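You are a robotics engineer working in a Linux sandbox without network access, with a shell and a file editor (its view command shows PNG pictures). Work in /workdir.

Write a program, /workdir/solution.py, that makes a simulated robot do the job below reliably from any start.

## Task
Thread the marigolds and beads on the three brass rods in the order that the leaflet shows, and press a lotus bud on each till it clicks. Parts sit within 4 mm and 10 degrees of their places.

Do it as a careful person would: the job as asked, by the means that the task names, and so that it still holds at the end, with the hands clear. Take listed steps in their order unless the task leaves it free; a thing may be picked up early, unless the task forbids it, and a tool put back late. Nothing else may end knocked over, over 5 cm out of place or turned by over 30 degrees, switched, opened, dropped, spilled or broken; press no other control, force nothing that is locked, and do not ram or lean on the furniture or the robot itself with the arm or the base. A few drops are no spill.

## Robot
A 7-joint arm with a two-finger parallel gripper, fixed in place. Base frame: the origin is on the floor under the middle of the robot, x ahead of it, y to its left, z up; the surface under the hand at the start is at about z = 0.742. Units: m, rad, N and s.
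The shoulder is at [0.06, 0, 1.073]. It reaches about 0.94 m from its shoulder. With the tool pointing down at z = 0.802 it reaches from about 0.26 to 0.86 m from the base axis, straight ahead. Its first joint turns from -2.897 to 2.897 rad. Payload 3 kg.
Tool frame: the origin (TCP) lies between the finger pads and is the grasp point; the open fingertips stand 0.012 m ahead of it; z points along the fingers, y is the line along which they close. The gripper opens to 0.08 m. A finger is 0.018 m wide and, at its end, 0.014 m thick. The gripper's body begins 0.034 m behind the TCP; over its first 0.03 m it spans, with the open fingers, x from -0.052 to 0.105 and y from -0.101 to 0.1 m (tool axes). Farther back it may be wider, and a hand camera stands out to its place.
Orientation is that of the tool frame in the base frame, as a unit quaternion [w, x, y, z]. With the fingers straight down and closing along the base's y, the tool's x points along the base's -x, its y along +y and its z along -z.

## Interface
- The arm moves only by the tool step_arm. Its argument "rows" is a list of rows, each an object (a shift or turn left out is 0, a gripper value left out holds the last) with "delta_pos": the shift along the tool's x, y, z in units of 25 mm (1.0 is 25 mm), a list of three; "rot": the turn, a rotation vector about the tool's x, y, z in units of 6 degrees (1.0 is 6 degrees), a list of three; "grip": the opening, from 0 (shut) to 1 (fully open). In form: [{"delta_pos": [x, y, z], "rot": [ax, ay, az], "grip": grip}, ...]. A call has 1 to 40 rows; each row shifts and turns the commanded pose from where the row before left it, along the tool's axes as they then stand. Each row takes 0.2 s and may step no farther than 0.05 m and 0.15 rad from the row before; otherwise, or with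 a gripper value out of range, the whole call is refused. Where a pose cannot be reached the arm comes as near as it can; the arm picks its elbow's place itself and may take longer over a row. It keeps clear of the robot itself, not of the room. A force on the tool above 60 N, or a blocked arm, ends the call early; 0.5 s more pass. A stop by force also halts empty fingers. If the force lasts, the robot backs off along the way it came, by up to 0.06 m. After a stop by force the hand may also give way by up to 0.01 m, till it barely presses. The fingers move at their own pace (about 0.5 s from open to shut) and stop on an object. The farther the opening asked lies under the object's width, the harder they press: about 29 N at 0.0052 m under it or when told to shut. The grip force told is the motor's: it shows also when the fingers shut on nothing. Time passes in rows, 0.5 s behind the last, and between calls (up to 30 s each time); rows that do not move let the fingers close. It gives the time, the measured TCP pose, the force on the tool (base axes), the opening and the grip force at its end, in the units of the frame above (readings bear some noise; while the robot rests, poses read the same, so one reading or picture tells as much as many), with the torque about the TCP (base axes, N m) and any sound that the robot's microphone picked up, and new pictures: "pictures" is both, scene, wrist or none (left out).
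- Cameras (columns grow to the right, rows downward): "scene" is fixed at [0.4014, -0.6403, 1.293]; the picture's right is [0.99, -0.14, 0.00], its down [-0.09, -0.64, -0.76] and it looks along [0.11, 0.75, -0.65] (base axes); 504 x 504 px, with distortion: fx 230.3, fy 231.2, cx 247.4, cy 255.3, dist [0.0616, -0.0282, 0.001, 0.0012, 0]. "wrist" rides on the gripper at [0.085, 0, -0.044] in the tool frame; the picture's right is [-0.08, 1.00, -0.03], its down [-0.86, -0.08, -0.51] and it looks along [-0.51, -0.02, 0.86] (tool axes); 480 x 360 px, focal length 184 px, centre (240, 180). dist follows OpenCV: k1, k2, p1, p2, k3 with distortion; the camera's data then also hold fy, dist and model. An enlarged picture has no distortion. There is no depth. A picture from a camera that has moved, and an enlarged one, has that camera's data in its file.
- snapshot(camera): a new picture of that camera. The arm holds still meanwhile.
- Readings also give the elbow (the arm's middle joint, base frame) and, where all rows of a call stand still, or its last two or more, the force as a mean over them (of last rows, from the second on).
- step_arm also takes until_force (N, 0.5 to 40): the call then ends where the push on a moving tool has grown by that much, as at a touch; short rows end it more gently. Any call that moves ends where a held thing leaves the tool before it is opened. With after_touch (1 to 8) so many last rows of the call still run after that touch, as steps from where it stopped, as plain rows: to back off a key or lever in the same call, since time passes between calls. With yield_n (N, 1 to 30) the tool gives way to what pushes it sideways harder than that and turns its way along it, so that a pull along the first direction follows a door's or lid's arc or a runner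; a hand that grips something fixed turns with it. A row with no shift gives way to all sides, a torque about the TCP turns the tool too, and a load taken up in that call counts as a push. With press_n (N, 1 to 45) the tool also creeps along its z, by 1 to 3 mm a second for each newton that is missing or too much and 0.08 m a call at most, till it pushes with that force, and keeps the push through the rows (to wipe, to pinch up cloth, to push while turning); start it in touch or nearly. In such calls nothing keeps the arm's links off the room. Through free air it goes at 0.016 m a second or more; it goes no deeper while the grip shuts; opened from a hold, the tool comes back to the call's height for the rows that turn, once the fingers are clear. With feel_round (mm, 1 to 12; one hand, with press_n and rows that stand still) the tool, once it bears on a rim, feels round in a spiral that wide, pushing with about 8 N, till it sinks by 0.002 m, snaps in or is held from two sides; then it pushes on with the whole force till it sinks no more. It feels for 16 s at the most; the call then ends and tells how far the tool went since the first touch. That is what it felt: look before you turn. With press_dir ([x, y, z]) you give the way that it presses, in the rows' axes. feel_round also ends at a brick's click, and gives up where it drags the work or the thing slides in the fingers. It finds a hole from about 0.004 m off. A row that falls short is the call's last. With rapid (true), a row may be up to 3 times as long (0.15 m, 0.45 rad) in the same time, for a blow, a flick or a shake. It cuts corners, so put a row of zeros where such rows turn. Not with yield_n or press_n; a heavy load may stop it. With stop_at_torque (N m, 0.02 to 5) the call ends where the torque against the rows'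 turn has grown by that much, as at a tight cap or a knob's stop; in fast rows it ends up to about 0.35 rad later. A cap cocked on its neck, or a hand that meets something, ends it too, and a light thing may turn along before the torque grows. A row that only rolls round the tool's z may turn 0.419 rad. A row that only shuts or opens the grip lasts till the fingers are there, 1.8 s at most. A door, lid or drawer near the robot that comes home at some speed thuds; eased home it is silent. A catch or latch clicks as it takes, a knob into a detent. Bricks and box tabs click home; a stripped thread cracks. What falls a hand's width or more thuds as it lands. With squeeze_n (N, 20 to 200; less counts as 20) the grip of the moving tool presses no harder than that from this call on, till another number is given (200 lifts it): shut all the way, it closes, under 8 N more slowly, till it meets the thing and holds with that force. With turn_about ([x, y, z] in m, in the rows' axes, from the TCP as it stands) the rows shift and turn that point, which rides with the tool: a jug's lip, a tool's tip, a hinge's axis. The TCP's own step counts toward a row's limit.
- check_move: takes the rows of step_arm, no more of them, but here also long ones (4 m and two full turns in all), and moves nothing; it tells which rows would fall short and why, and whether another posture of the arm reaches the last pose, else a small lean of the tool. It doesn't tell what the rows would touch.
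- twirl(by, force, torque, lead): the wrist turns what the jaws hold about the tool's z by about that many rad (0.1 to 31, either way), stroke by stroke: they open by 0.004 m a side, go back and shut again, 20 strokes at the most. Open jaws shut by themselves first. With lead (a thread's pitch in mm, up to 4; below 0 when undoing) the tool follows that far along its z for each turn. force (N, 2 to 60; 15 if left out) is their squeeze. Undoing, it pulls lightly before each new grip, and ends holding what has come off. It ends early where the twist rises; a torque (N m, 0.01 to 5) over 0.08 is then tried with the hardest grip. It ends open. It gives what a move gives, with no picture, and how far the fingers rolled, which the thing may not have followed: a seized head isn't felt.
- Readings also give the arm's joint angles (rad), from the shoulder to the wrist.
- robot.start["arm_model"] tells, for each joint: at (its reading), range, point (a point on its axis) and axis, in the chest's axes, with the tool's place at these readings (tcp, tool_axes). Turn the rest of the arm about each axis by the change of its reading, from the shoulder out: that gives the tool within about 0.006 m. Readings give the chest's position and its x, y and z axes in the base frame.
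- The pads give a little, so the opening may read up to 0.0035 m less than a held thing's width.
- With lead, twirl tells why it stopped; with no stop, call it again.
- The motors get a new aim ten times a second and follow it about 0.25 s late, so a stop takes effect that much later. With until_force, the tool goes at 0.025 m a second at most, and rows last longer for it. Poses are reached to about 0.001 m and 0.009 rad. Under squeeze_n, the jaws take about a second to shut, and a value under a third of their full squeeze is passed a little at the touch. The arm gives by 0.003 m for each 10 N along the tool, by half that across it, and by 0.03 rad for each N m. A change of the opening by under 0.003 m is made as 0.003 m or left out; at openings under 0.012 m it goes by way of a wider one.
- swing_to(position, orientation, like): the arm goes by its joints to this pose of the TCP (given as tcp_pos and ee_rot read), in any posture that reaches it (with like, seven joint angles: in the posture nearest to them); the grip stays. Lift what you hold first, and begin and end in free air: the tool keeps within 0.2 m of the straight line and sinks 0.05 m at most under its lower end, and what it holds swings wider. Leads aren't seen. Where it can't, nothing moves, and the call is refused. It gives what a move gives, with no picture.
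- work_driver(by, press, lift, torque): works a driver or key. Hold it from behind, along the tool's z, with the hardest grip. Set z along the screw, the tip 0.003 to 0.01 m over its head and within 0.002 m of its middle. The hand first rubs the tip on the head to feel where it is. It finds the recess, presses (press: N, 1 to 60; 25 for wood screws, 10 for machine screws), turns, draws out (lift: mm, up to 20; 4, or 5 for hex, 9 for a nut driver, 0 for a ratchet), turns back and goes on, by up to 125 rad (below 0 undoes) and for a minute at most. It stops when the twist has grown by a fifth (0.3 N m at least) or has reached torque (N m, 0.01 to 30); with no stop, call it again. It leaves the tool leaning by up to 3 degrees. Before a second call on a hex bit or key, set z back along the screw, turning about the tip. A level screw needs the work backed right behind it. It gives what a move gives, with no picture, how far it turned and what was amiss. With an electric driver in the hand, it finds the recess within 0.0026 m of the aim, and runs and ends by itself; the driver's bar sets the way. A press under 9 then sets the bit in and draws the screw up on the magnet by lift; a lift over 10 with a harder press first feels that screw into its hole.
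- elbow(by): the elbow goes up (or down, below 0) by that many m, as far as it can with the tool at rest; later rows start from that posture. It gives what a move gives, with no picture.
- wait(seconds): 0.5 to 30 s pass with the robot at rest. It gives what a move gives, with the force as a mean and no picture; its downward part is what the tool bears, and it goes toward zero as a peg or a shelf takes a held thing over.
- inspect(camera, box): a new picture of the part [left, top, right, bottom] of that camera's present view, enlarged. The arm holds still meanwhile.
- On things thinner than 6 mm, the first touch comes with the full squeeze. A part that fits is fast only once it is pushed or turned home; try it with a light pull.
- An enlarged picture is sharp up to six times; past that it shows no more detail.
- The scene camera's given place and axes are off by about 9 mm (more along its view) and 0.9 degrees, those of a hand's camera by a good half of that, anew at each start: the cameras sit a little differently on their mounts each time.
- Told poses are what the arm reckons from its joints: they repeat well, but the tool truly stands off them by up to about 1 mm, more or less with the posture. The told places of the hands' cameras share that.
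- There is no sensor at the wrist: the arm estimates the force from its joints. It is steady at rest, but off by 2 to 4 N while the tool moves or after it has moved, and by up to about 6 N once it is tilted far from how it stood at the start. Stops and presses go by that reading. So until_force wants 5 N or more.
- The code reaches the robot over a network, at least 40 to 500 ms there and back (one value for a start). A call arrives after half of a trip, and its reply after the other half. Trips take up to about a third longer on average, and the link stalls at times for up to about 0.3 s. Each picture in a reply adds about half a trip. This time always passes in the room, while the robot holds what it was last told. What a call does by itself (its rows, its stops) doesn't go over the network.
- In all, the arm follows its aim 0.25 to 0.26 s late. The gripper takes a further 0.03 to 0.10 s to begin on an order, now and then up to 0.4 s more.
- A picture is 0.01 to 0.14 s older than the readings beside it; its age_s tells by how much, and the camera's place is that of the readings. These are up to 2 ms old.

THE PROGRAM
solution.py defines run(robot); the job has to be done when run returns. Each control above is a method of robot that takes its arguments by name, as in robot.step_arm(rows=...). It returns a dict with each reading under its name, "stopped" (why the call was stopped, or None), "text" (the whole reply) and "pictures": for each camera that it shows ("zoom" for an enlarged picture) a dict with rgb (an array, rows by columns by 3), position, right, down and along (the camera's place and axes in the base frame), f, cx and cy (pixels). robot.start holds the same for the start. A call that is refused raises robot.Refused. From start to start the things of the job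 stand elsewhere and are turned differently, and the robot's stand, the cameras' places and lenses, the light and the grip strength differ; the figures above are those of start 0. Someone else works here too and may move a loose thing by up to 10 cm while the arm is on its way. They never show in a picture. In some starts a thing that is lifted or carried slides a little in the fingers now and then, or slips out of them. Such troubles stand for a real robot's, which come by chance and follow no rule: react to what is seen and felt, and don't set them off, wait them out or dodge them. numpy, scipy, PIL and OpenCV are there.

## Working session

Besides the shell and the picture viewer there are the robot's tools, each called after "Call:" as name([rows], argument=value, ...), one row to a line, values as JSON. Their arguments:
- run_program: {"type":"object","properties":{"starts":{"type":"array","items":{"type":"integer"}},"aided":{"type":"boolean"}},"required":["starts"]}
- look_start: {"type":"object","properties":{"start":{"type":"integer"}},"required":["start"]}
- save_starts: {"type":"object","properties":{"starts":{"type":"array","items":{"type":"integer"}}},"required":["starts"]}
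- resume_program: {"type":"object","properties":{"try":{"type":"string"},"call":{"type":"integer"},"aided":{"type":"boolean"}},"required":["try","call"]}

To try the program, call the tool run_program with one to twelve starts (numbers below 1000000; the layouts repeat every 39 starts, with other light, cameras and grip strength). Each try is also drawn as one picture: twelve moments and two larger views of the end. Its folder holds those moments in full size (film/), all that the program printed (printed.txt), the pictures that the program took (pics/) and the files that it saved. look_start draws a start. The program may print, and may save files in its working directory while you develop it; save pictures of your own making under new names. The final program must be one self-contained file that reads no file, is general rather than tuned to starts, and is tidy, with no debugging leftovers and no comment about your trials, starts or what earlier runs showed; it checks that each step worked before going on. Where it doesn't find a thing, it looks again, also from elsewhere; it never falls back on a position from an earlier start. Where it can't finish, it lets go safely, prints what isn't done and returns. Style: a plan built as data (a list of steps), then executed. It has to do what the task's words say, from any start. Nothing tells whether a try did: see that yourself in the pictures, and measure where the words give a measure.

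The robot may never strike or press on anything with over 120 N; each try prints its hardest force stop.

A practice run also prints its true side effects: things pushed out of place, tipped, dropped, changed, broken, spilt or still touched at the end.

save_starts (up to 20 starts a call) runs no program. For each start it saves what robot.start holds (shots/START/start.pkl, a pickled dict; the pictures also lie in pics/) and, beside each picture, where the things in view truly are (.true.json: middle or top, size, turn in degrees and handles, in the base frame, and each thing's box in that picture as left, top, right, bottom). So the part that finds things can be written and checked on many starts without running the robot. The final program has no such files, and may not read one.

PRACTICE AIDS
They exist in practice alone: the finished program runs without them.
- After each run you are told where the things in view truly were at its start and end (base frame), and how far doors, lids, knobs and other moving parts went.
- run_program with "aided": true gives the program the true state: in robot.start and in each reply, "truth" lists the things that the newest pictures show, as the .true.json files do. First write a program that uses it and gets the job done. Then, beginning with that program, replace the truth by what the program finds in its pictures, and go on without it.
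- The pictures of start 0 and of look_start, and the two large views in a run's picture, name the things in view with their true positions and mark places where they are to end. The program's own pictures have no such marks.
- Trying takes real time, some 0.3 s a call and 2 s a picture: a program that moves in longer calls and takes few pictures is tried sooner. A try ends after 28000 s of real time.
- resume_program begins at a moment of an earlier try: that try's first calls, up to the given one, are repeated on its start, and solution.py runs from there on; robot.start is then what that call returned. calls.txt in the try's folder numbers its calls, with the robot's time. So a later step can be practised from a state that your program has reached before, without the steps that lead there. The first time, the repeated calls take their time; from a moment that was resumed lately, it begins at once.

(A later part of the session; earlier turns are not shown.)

```bash
cd /workdir && cat src/90_job.py
```

```text
# ---------------------------------------------------------------- the job

AWKWARD = 9.0  # cost of a grasp above which the part is first put somewhere handier
RECOGNISED = 0.3  # share of a part's outline that has to be seen for a measurement to count
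# Stops of the survey: bearing from the plinth, reach, yaw, pitch, and the reaches that are looked at.
SURVEY_STOPS = ([(aside, 0.52, 0, -0.15, (0.40, 0.62, 0.80)) for aside in (0.8, 0.4, 0, -0.4, -0.8)]
                + [(aside, 0.70, np.pi, -0.45, (0.62, 0.82)) for aside in (-0.9, -0.55, -0.18, 0.18, 0.55, 0.9)]
                + [(aside, 0.45, 0, -0.25, (0.30, 0.56, 0.78)) for aside in (1.2, 0.6, 0.2, -0.2, -0.6, -1.2)])
PROBES = np.array([[0, 0], [1, 0], [-1, 0], [0, 1], [0, -1]]) * 0.0024  # where around a rod's tip a part is tried
HELD_PRESSES = (14, 22, 30)  # forces on a bud that is held by its sides (N)
FINGER_PRESSES = (20, 30, 40)  # forces on its top (N)


class Job:
    """The steps that a plan is made of."""

    def __init__(self, robot):
        self.robot = robot
        self.arm = Arm(robot)
        self.bench = Bench(self.arm)
        self.overviews = []  # wide pictures of the plinth and the leaflet
        self.order = None  # the kinds of parts for each rod, from the bottom up
        self.doubts = []
        self.held = None  # the part in the hand, in the tool's frame
        self.taken_from = None  # the tool's pose when it was picked up

    # ---- getting to know the table

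    def view_from(self, place, yaw, pitch):
        self.bench.travel(place, attitude(yaw, pitch))
        return self.arm.snapshot()

    def spot_plinth(self):
        """Roughly where the plinth stands (x, y, yaw)."""
        arm, home = self.arm, azimuth(self.arm.place)
        scene = View(self.robot.snapshot(camera="scene")["pictures"]["scene"])
        scene.white = scene.table_white(arm.place)
        for aside in (0, -0.6, 0.6):
            view = self.view_from(polar(home + aside, 0.45, 1.18), home + aside, -0.12)
            if aside == 0 and self.bench.plinth is None:
                view.white = arm.white["wrist"] = view.table_white(arm.place)
                arm.white["zoom"] = arm.zoom(polar(home, 0.5, ROUGH_TABLE), 0.4).table_white(arm.place)
            spot, match = locate_plinth([scene, view], polar(home + aside, 0.5, ROUGH_TABLE), 0.65)
            if match > 0.4:
                return spot
        raise GiveUp("the plinth is nowhere to be seen")

    def measure_plinth(self):
        """Find the plinth, and measure it and the camera's mount from all round."""
        arm, bench = self.arm, self.bench
        for _ in range(3):
            spot = self.spot_plinth()
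            way, reach = azimuth(spot), radius(spot)
            views, zooms = [], []
            for aside, nearer, height, yaw, pitch in ((0.3, 0.08, 0.38, 0, -0.1), (0, 0.03, 0.30, -0.9, 0),
                                                      (0, 0.07, 0.31, 0, 0.3), (0, 0.05, 0.30, 0, -0.3),
                                                      (0, 0.03, 0.30, 0.9, 0), (-0.3, 0.08, 0.38, 0, -0.1)):
                views.append(self.view_from(polar(way + aside, reach - nearer, ROUGH_TABLE + height), way + yaw, pitch))
                spot, _ = locate_plinth(views, np.append(spot[:2], ROUGH_TABLE), 0.06)
                pose = np.array([spot[0], spot[1], ROUGH_TABLE, spot[2], 1])
                if not aside:
                    zooms += [(arm.zoom(on_plinth(pose, ROD_TIPS[rod]), 0.035), rod) for rod in range(3)]
            mount = find_mount(views)
            for view in views + [view for view, _ in zooms]:
                view.remount(mount)
            pose, _ = fit_outlines([(view, SLAB) for view in views], on_plinth, pose,
                                   np.array([0.02, 0.02, 0.02, 0.1, 0.1]), (0.015, 0.006, 0.003))
            tips = [(view, rod, *sight_tip(view, on_plinth(pose, ROD_TIPS[rod]), pose[4], 0.02, 0.012))
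                    for view, rod in zooms]
            tips = [tip[:3] for tip in tips if tip[3] > 0.7]
            if len(tips) >= 8:
                pose, mount, misses = fit_rods(tips, pose, mount)
                log('plinth', pose, mount * 1000, misses * 1000)  #DEV
                if np.sum(misses < 0.0008) >= 8:
                    bench.plinth, arm.mount, self.overviews = pose, mount, views
                    return
        raise GiveUp("the rods could not be measured")

    def read_leaflet(self):
        """Read the order of the parts off the leaflet, from place to place till two readings agree."""
        bench, readings = self.bench, []
        for aside, back in ((0, 0.12), (0.06, 0.16), (-0.06, 0.10), (0, 0.2), (0.1, 0.1), (-0.1, 0.16)):
            bench.leaflet = find_leaflet(self.overviews, bench.plinth)
            picture, yaw = on_sheet(bench.leaflet, FINISHED_PICTURE), bench.leaflet[3]
            place = picture + turn_z(yaw) @ [-back, aside, 0]
            place = polar(azimuth(place), min(radius(place), 0.72), bench.table + TRAVEL + 0.02)
            self.overviews.append(self.view_from(place, yaw, 0.1))
            self.order = read_order(self.arm.zoom(picture, 0.075), bench.leaflet)
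            log('leaflet', bench.leaflet, self.order)  #DEV
            if self.order and self.order in readings:
                return
            readings.append(self.order)
        raise GiveUp("the leaflet could not be read")

    def missing(self):
        """The kinds that are still needed and of which too few usable ones have been seen."""
        needed = Counter(kind for stack in self.order for kind in stack + ["bud"])
        return needed - Counter(part.kind for part in self.bench.loose + self.bench.threaded() if len(part.tried) < 3)

    def survey(self):
        """Look over the table, from ever more places, till every part is accounted for."""
        bench = self.bench
        for aside, reach, yaw, pitch, targets in SURVEY_STOPS:
            way = azimuth(bench.plinth) + aside
            if self.missing() and bench.travel(polar(way, reach, bench.table + 0.38), attitude(way + yaw, pitch)):
                for target in targets:
                    bench.look(polar(way, target, bench.table), 0.16)
                if not self.missing():
                    self.confirm()
        self.confirm()
        bench.fallen |= set(self.missing())
        log('survey', dict(self.missing()), len(bench.loose))  #DEV

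    def search_for(self, kind):
        """Make sure that all parts of a kind are accounted for, as far as looking can."""
        self.confirm()
        for _ in range(2):
            if kind in self.missing():
                self.survey()

    def confirm(self):
        """Take a second look at the parts that were seen from one place only, and forget those that aren't there."""
        bench = self.bench
        for _ in range(16):
            doubtful = [part for part in bench.loose if not part.sure]
            if doubtful:
                part = min(doubtful, key=lambda part: length(part.centre - self.arm.place))
                self.look_down(part.centre, azimuth(part.centre), part.first_eye)
                log('confirm', part.kind, part.centre, [other.sure for other in bench.loose if length(other.centre - part.centre) < 0.02])  #DEV
                bench.loose = [other for other in bench.loose if other.sure or other.distance_to(part) > 0.02]
        bench.loose = [part for part in bench.loose if part.sure]

    def look_down(self, point, yaw, not_from=SHOULDER):
        """Look at the table around a point from a place with a clear view. Gives the picture and the parts in it."""
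        bench, way = self.bench, azimuth(point)
        place = polar(way, np.clip(radius(point), NEAREST, 0.73), bench.table + TRAVEL)
        axes = attitude(np.append(yaw, way + np.radians([0, 90, -80, 180])), -0.15)
        spheres = bench.obstacles()
        hindered = bench.rate_sight(place, axes, point, spheres[spheres[:, 2] > point[2] + 0.03])
        hindered += 4 * (length(place + axes @ self.arm.camera.place - not_from) < SECOND_SIGHT + 0.015)
        for choice in np.argsort(hindered, kind="stable"):
            if bench.travel(place, axes[choice]):
                break
        return bench.look(point, 0.14)

    def follow_plinth(self):
        """See from above where the plinth stands now."""
        bench = self.bench
        for aside in (0, 0.25, -0.25):
            old, way = bench.plinth, azimuth(bench.plinth)
            view = self.view_from(polar(way + aside, radius(old) - 0.08, bench.table + 0.33), way - aside, 0.1)
            spot, match = locate_plinth([view], old[:3], 0.15)
            guess = np.array([spot[0], spot[1], bench.table, wrap(2 * spot[2], 2 * old[3]) / 2, bench.scale])
            bench.plinth, _ = fit_outlines([(view, SLAB)], on_plinth, guess, np.array([0.01, 0.01, 1e-6, 0.1, 1e-6]),
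                                           (0.012, 0.005, 0.003))
            tips = {rod: self.sight_rod(rod, 0.008) for rod in range(3) if "bud" not in bench.stacks[rod]}
            shifts = [tip - bench.tip(rod) for rod, tip in tips.items() if tip is not None]
            log('follow', match, bench.plinth, tips)  #DEV
            if shifts:
                bench.plinth[:3] += np.mean(shifts, axis=0)
                return
            bench.plinth = old
        raise GiveUp("the plinth has moved and was not found again")

    def sight_rod(self, rod, span):
        """Where the tip of a rod is, if it is seen within span of where it was: the farther off, the more clearly."""
        bench, needed = self.bench, 0.6
        near = bench.tip(rod)
        view = self.arm.zoom(near, 0.02)
        bare = (near[2] - bench.stack_top(rod)[2]) / bench.scale
        if bare < 0.02 and bench.stacks[rod][-1] != "bead":
            eyelet, score = sight_eyelet(view, bench.stack_top(rod), bench.scale, span)
            log('eyelet', round(score, 2), (eyelet - bench.stack_top(rod)) * 1000)  #DEV
            if score > 0.5:
                near, span, needed = np.append(eyelet[:2], near[2]), 0.001, 0.0
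        pixel, score = sight_tip(view, near, bench.scale, min(0.02, bare - 0.002), span)
        tip = view.at_height(pixel, near[2])
        log('tip', rod, round(score, 2), (tip - bench.tip(rod)) * 1000)  #DEV
        return tip if score > needed + 40 * length(tip - near) else None

    # ---- taking parts

    def holds(self):
        """Whether the part is still between the fingers."""
        if self.held and not 0.5 < self.arm.opening / (self.bench.scale * WIDTH[self.held.shape]) < 1.8:
            log('LOST', self.held.kind, self.arm.place)  #DEV
            self.bench.fallen.add(self.held.kind)
            self.held = None
            self.arm.jaws(0.04)
        return self.held is not None

    def held_in_room(self):
        arm, held = self.arm, self.held
        return Part(held.kind, arm.place + arm.axes @ held.centre, arm.axes @ held.axis, sure=True)

    def remeasure(self, part, views, shift, tilt, reaches):
        """Correct a loose part's pose from pictures, if they show it. Gives the share of its outline that they show."""
        measured, seen = measure_part(views, part, self.bench.scale, np.append(shift, [tilt] * 3), reaches)
        own, green, _ = colour_shares(views[-1], measured, self.bench.scale)
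        seen *= own + green > 0.25
        log('measure', part.kind, reaches[0], round(seen, 2), measured.centre, measured.axis, ask=measured)  #DEV
        if seen > RECOGNISED:
            part.centre, part.axis = measured.centre, UP if measured.axis[2] > 0.985 else measured.axis
        return seen

    def find_again(self, part, yaw):
        """The part as it lies now, or None if it has gone from its place."""
        bench = self.bench
        view, found = self.look_down(part.centre, yaw)
        bench.loose = [other for other in bench.loose if other is not part]
        found = [other for other in found if other.sure and other.kind == part.kind and other.distance_to(part) < 0.025]
        if not found:
            log('GONE')  #DEV
            return None
        part = found[0]
        floor = bench.floor_under(part, view)
        poses = [Part(part.kind, *resting_pose(view, part.kind, part.centre, floor, bench.scale))]
        if part.kind != "bud":
            centre = view.at_height(view.project(part.centre), floor + bench.scale * HEIGHT[part.shape] / 2)
            poses = [Part(part.kind, centre, UP)] + [pose for pose in poses if pose.axis is not UP]
        best = max(poses, key=lambda pose: self.remeasure(pose, [view], [0.004, 0.004, 0.0001], 0.05, (0.005, 0.002)))
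        part.centre, part.axis = best.centre, best.axis
        bench.clutter = find_clutter(view, part.centre, bench.table)
        return part

    def close_in(self, grasp):
        """Bring the open fingers round a part, measuring it twice on the way. Tells whether they got there."""
        arm, part = self.arm, grasp.part
        offset, around = grasp.place - part.centre, WIDTH[part.shape] / 2 + 0.018
        arm.jaws(grasp.opening)
        if not self.bench.travel(grasp.place + HOVER * UP, grasp.axes):
            return False
        views = [arm.zoom(part.centre, around)]
        if self.remeasure(part, views, [0.002] * 3, 0.05, (0.007, 0.003, 0.0012)) <= RECOGNISED:
            return False
        arm.move(part.centre + offset + UP * (HOVER - 0.015), grasp.axes, pace=0.01)
        arm.feel(part.centre + offset + UP * 0.008, grasp.axes)
        views.append(arm.zoom(part.centre, around))
        if self.remeasure(part, views, [0.003] * 3, 0.03, (0.004, 0.002, 0.001)) <= RECOGNISED:
            return False
        arm.feel(part.centre + offset, grasp.axes)
        log('closed in', (arm.place - part.centre - offset) * 1000)  #DEV
        return length(arm.place - part.centre - offset) < 0.003

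    def take(self, part, plan_grasp):
        """Look at a part again, and pick it up. Tells whether it is in the hand."""
        arm, bench = self.arm, self.bench
        part = self.find_again(part, heading(plan_grasp(part).axes))
        if part is None:
            return False
        grasp = plan_grasp(part)
        log('grasp', round(grasp.cost, 1), np.degrees([wrap(heading(grasp.axes) - azimuth(grasp.place), .8), np.arcsin(-grasp.axes[2, 0])]).round(), round(radius(part.centre), 3))  #DEV
        part.tried += (grasp.axes,)
        if np.isinf(grasp.cost) or not self.close_in(grasp):
            return False
        axis = part.axis @ arm.axes
        axis = axis if part.kind == "bud" or axis @ grasp.upright >= 0 else -axis
        self.held = Part(part.kind, (part.centre - arm.place) @ arm.axes * [1, 0, 1], axis)
        self.taken_from = arm.place, arm.axes
        arm.jaws(0, squeeze_n=200 if part.kind == "bud" else 20)
        arm.move(arm.place + HOVER * UP, pace=0.017)
        log('lifted', arm.opening, self.held.centre * 1000, self.held.axis)  #DEV
        if self.holds():
            bench.loose.remove(part)
        return self.holds()

    def let_go(self):
        arm = self.arm
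        if self.held:
            arm.jaws(max(self.bench.opening_for(self.held.shape), arm.opening + 0.012))
        self.held = None
        arm.move(arm.place + UP * 0.08, pace=0.02)

    def put_down(self, place, axes):
        """Set the held part down with the tool in a pose. Tells whether the hand is empty."""
        if self.bench.travel(place + 0.025 * UP, axes):
            self.arm.feel(place - 0.001 * UP, axes)
            if self.holds():
                self.bench.loose.append(self.held_in_room())
            self.let_go()
        return not self.holds()

    def shift(self, part):
        """Take a part to free table, where it is easier to get at."""
        bench = self.bench
        log('SHIFT', part.kind, part.centre)  #DEV
        if not self.take(part, bench.grasp_to_shift):
            return
        place, carried = self.taken_from
        lying = Part(part.kind, place + carried @ self.held.centre, carried @ self.held.axis)
        axes = turn_z(YAWS) @ carried
        for aside in (0, 0.6, -0.6):
            way = azimuth(bench.plinth) + aside
            for spot in bench.free_spots(self.view_from(polar(way, 0.48, bench.table + 0.38), way, -0.3))[:60:20]:
                places = np.tile(spot + UP * (place[2] - bench.underside(lying)), (len(axes), 1))
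                across = (turn_z(YAWS - azimuth(spot)) @ lying.axis)[:, 1]
                costs = bench.rate(places, axes, 0.07, bench.obstacles()) + 3 * across
                if not self.holds() or (np.isfinite(costs.min()) and self.put_down(places[0], axes[costs.argmin()])):
                    return
        if not self.put_down(place, carried):
            raise GiveUp("there is no free place on the table")

    def make_room(self):
        """While the rods are bare, fetch out the parts that the finished spires would shut in."""
        bench, finished = self.bench, copy(self.bench)
        finished.loose, finished.stacks = [], [stack + ["bud"] for stack in self.order]
        threading = {shape: bench.threading_costs(1, shape) for shape in HEIGHT}
        later = [(part.centre, finished.grasp_to_thread(part, threading[part.shape]).cost) for part in bench.loose]
        log('later', np.round([cost for _, cost in later], 1))  #DEV
        for centre, cost in later * 3:
            for part in [part for part in bench.loose if cost > AWKWARD and length(part.centre - centre) < 0.015]:
                if bench.grasp_to_shift(part).cost < cost - 2:
                    self.shift(part)

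    def fetch(self, kind, rod):
        """Pick up a part of a kind in a way that suits a rod; first of all one that has fallen on the plinth."""
        bench = self.bench
        for _ in range(10):
            self.search_for(kind)
            parts = [part for part in bench.loose if part.kind == kind]
            if not parts:
                break
            threading = bench.threading_costs(rod, SHAPE[kind])
            grasp = min((bench.grasp_to_thread(part, threading) for part in parts),
                        key=lambda grasp: grasp.cost - 20 * bench.over_plinth(grasp.part.centre))
            if np.isfinite(grasp.cost):
                if self.take(grasp.part, lambda part: bench.grasp_to_thread(part, threading)):
                    return
                continue
            nearby = sorted(bench.loose, key=lambda other: min(map(other.distance_to, parts)))[:len(parts) + 2]
            movable = [other for other in nearby if min(map(other.distance_to, parts)) < 0.1
                       and np.isfinite(bench.grasp_to_shift(other).cost)]
            self.shift(movable[0] if movable else grasp.part)
        raise GiveUp(f"no {kind} part could be picked up")

    # ---- putting parts on

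    def approach(self, rod):
        """Bring the held part upright just over a rod's tip. Tells whether it is still in the hand."""
        arm, bench, held = self.arm, self.bench, self.held
        options = turn_z(YAWS) @ upright_to(held.axis).T
        avoided = 0.05 * abs(wrap(heading(options) - heading(arm.axes)))
        for _ in range(5):
            costs = bench.rate_threading(rod, held.shape, options) + avoided
            axes = options[costs.argmin()]
            log('thread', round(costs.min(), 1), np.degrees(wrap(heading(axes) - bench.plinth[3])).round())  #DEV
            if np.isinf(costs.min()):
                return False
            there = bench.travel(bench.tip(rod) + SIGHTING * UP, attitude(heading(axes)))
            if not self.holds():
                return False
            tip = self.sight_rod(rod, 0.005) if there else None
            if tip is None:
                avoided = avoided + 3 * (abs(wrap(YAWS - YAWS[costs.argmin()])) < 0.6)
                self.follow_plinth()
                continue
            bench.plinth[:3] += tip - bench.tip(rod)
            over = tip + UP * (bench.scale * HEIGHT[held.shape] / 2 + 0.018) - axes @ held.centre
            if axes[2, 2] > -0.9:
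                bench.travel(over, axes)
            return self.holds() and arm.move(over, axes, pace=0.015)
        return False

    def see_in_hand(self):
        """The held part's pose in the tool's frame as the camera shows it now, in case it has slid."""
        arm, scale, part = self.arm, self.bench.scale, self.held_in_room()
        sliding = arm.axes[:, 2] - arm.axes @ (UP @ self.taken_from[1])  # what was downward while it was carried
        ahead = unit(np.cross(arm.axes[:, 1], sliding))
        frame = np.c_[ahead, arm.axes[:, 1], np.cross(ahead, arm.axes[:, 1])]
        squash = min(arm.opening / (scale * WIDTH["marigold"]), 1) if part.shape == "marigold" else 1
        view = arm.zoom(part.centre, max(WIDTH[part.shape], HEIGHT[part.shape]) / 2 + 0.014)
        spread = [0.001, 0.0007, 0.004, 0.01, 0.01, 0.01]
        part, seen = measure_part([view], part, scale, spread, (0.008, 0.003, 0.0012), frame, squash)
        now = Part(part.kind, (part.centre - arm.place) @ arm.axes, part.axis @ arm.axes)
        log('in hand', round(seen, 2), (now.centre - self.held.centre) * 1000, now.axis - self.held.axis, ask=part)  #DEV
        return now if seen > RECOGNISED else self.held

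    def engage(self, rod):
        """Lower the held part over the rod's tip, probing around if it lands on the tip. Tells whether it went on."""
        arm, bench = self.arm, self.bench
        for probe in PROBES:
            if not self.holds():
                return False
            held = self.see_in_hand()
            upright = arm.axes @ held.axis
            axes = arm.axes if upright[2] > 0.9993 else upright_to(upright).T @ arm.axes
            tip = bench.tip(rod) + np.c_[np.cross(axes[:, 1], UP), axes[:, 1]] @ probe
            mouth = tip - axes @ (held.centre - bench.scale * HEIGHT[held.shape] / 2 * held.axis)
            depth = 0.009 if held.kind == "bud" else min(mouth[2] - bench.lowest_over(rod, held.shape)[2],
                                                         tip[2] - bench.stack_top(rod)[2] - 0.003)
            arm.move(mouth + 0.008 * UP, axes, pace=0.006)
            arm.move(mouth + 0.004 * UP, axes, pace=0.004)
            for needed in (-np.inf, 0.003):  # a second push only where the tip has found the funnel
                if self.holds() and mouth[2] - arm.place[2] > needed:
                    arm.feel(mouth - depth * UP, axes)
                    log('engage', probe * 1000, (arm.place - mouth) * 1000, round(depth * 1000, 1), arm.opening, needed)  #DEV
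                    if mouth[2] - arm.place[2] > min(0.012, depth - 0.0025):
                        return True
            arm.move(arm.place + UP * (mouth[2] + 0.018 - arm.place[2]), axes)
        return False

    def sits_on(self, kind, rod):
        """Whether the part that was let go is seen on top of the rod's stack, and not on the table."""
        bench = self.bench
        for aside in (None, 0.6, -0.6, 0.2):
            if aside is not None:
                self.follow_plinth()
                bench.travel(bench.tip(rod) + (SIGHTING + 0.03) * UP, attitude(azimuth(bench.plinth) + aside))
                log('LOOK AGAIN')  #DEV
            part = bench.seated(kind, rod)
            if shows_on_top(self.arm.zoom(part.centre, 0.04), part, bench.scale):
                return True
        bench.fallen.add(kind)
        self.search_for(kind)
        if kind in self.missing():
            raise GiveUp(f"a {kind} part is neither in its place on the rod nor on the table")
        return False

    def bring(self, kind, rod):
        """Fetch a part and lower it over a rod's tip. Tells whether it may have gone on."""
        arm, bench = self.arm, self.bench
        self.fetch(kind, rod)
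        for _ in range(2):
            if self.approach(rod) and self.engage(rod):
                return True
            if not self.holds():
                return length((arm.place - bench.tip(rod))[:2]) < 0.015
            self.follow_plinth()
        if not self.put_down(*self.taken_from):
            raise GiveUp(f"a {kind} part could be neither put on nor put back")
        return False

    def thread(self, kind, rod):
        """Thread one marigold or bead."""
        for _ in range(6):
            if self.bring(kind, rod):
                self.let_go()
                if self.sits_on(kind, rod):
                    self.bench.stacks[rod].append(kind)
                    return
        raise GiveUp(f"a {kind} part would not go on")

    def press(self, forces):
        """Push down ever harder till there is a click, unless the hand slides on."""
        arm = self.arm
        start, axes = arm.place, arm.axes
        for force in forces:
            if not arm.clicked and start[2] - arm.place[2] < 0.006:
                arm.move(start - UP * (0.005 + force / STIFFNESS), axes, pace=0.002, until_force=force)
                log('press', force, arm.clicked, (arm.place - start) * 1000)  #DEV

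    def press_from_above(self, rod):
        """Press the bud that sits on a rod with the end of a shut finger."""
        arm, bench = self.arm, self.bench
        home = bench.stack_top(rod) + UP * FINGER_END
        options = attitude(YAWS)
        places = home + 0.03 * UP + 0.005 * options[:, :, 1]
        best = bench.rate(places, options, 0, bench.obstacles()).argmin()
        arm.jaws(0, squeeze_n=200)
        if bench.travel(places[best], options[best]):
            arm.feel(places[best] - 0.032 * UP, options[best])
            log('top', (arm.place - home) * 1000)  #DEV
            self.press(FINGER_PRESSES)
            self.let_go()

    def cap(self, rod):
        """Put a bud on a rod and press it till it clicks."""
        self.arm.clicked = False
        for _ in range(6):
            if self.bring("bud", rod):
                if self.holds():
                    self.press(HELD_PRESSES)
                self.let_go()
                if self.sits_on("bud", rod):
                    break
        else:
            raise GiveUp("a bud would not go on")
        self.bench.stacks[rod].append("bud")
        if not self.arm.clicked:
            self.press_from_above(rod)
        if not self.arm.clicked:
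            self.doubts.append(f"no click was heard from the bud on rod {rod}")

    def stand_clear(self):
        """Set down what is still in the hand, and lift the hand away."""
        if self.holds() and not self.put_down(*self.taken_from):
            self.arm.feel(np.append(self.arm.place[:2], self.bench.table + 0.02))
            self.let_go()
        self.arm.rise(self.bench.table + TRAVEL + 0.05)


# ---------------------------------------------------------------- the plan

PREPARATION = [("measure_plinth",), ("read_leaflet",), ("survey",), ("make_room",)]


def assembly(order):
    """The steps of the leaflet: layer by layer across the rods, then the buds."""
    plan = []
    for layer in range(max(map(len, order))):
        plan += [("thread", stack[layer], rod) for rod, stack in enumerate(order) if layer < len(stack)]
    return plan + [("cap", rod) for rod in (0, 2, 1)]


def carry_out(job, plan):
    """Do the steps of a plan in turn. Tells whether all of them were done."""
    for done, (step, *details) in enumerate(plan):
        try:
            log('STEP', plan[done])  #DEV
            getattr(job, step)(*details)
        except (GiveUp, job.robot.Refused, ValueError, cv2.error) as reason:
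            print(f"The spires are not finished: {reason}. Steps not done: {plan[done:]}")
            return False
    return True


def run(robot):
    job = Job(robot)
    if carry_out(job, PREPARATION) and carry_out(job, assembly(job.order)):
        print(", but ".join(["All three rods are threaded and capped"] + job.doubts) + ".")
    job.stand_clear()
```

```bash
cd /workdir && sed -i '29,30s/\brun\b/along/g' src/30_fit.py && sed -n 15,40p src/30_fit.py && sed -i 's/            spot, match = locate_plinth(\[view\], old\[:3\], 0.15)/            spot, _ = locate_plinth([view], old[:3], 0.15)/; s/log(.follow., match, /log("follow", /' src/90_job.py && dev/mk.sh final && python dev/lint.py; dev/mk.sh
```

```text
    angles = np.linspace(0, 2 * np.pi, sides, endpoint=False)
    return np.array([[r * np.cos(a), r * np.sin(a), h] for r, h in profile for a in angles])


def block(low, high):
    return grid(*zip(low, high)).reshape(-1, 3)


def outline(view, piece, place):
    """Evenly spread points of a piece's outline: on the piece, in the picture, and their normals."""
    pixels = view.project(place(piece.points))
    ring = cv2.convexHull(pixels.astype(np.float32), returnPoints=False)[:, 0]
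    ring = np.append(ring, ring[0])
    sides = np.diff(pixels[ring], axis=0)
    along = np.append(0, np.cumsum(length(sides)))
    at = np.interp((np.arange(piece.samples) + 0.5) * along[-1] / piece.samples, along, np.arange(len(ring)))
    side, share = np.minimum(at.astype(int), len(sides) - 1), (at % 1)[:, None]
    points = piece.points[ring[side]] * (1 - share) + piece.points[ring[side + 1]] * share
    keep = view.shows(place(points), 4)
    if piece.counts:
        keep &= piece.counts(points)
    return points[keep], view.project(place(points[keep])), unit(sides[side[keep]])[:, ::-1] * [1, -1]


def find_edges(view, piece, place, reach):
    """Look for the piece's edge up to reach (m) either side of its outline."""
1664 solution.py
unused top {'run'}
unused def run
attr never read set()
1730 solution.py
```

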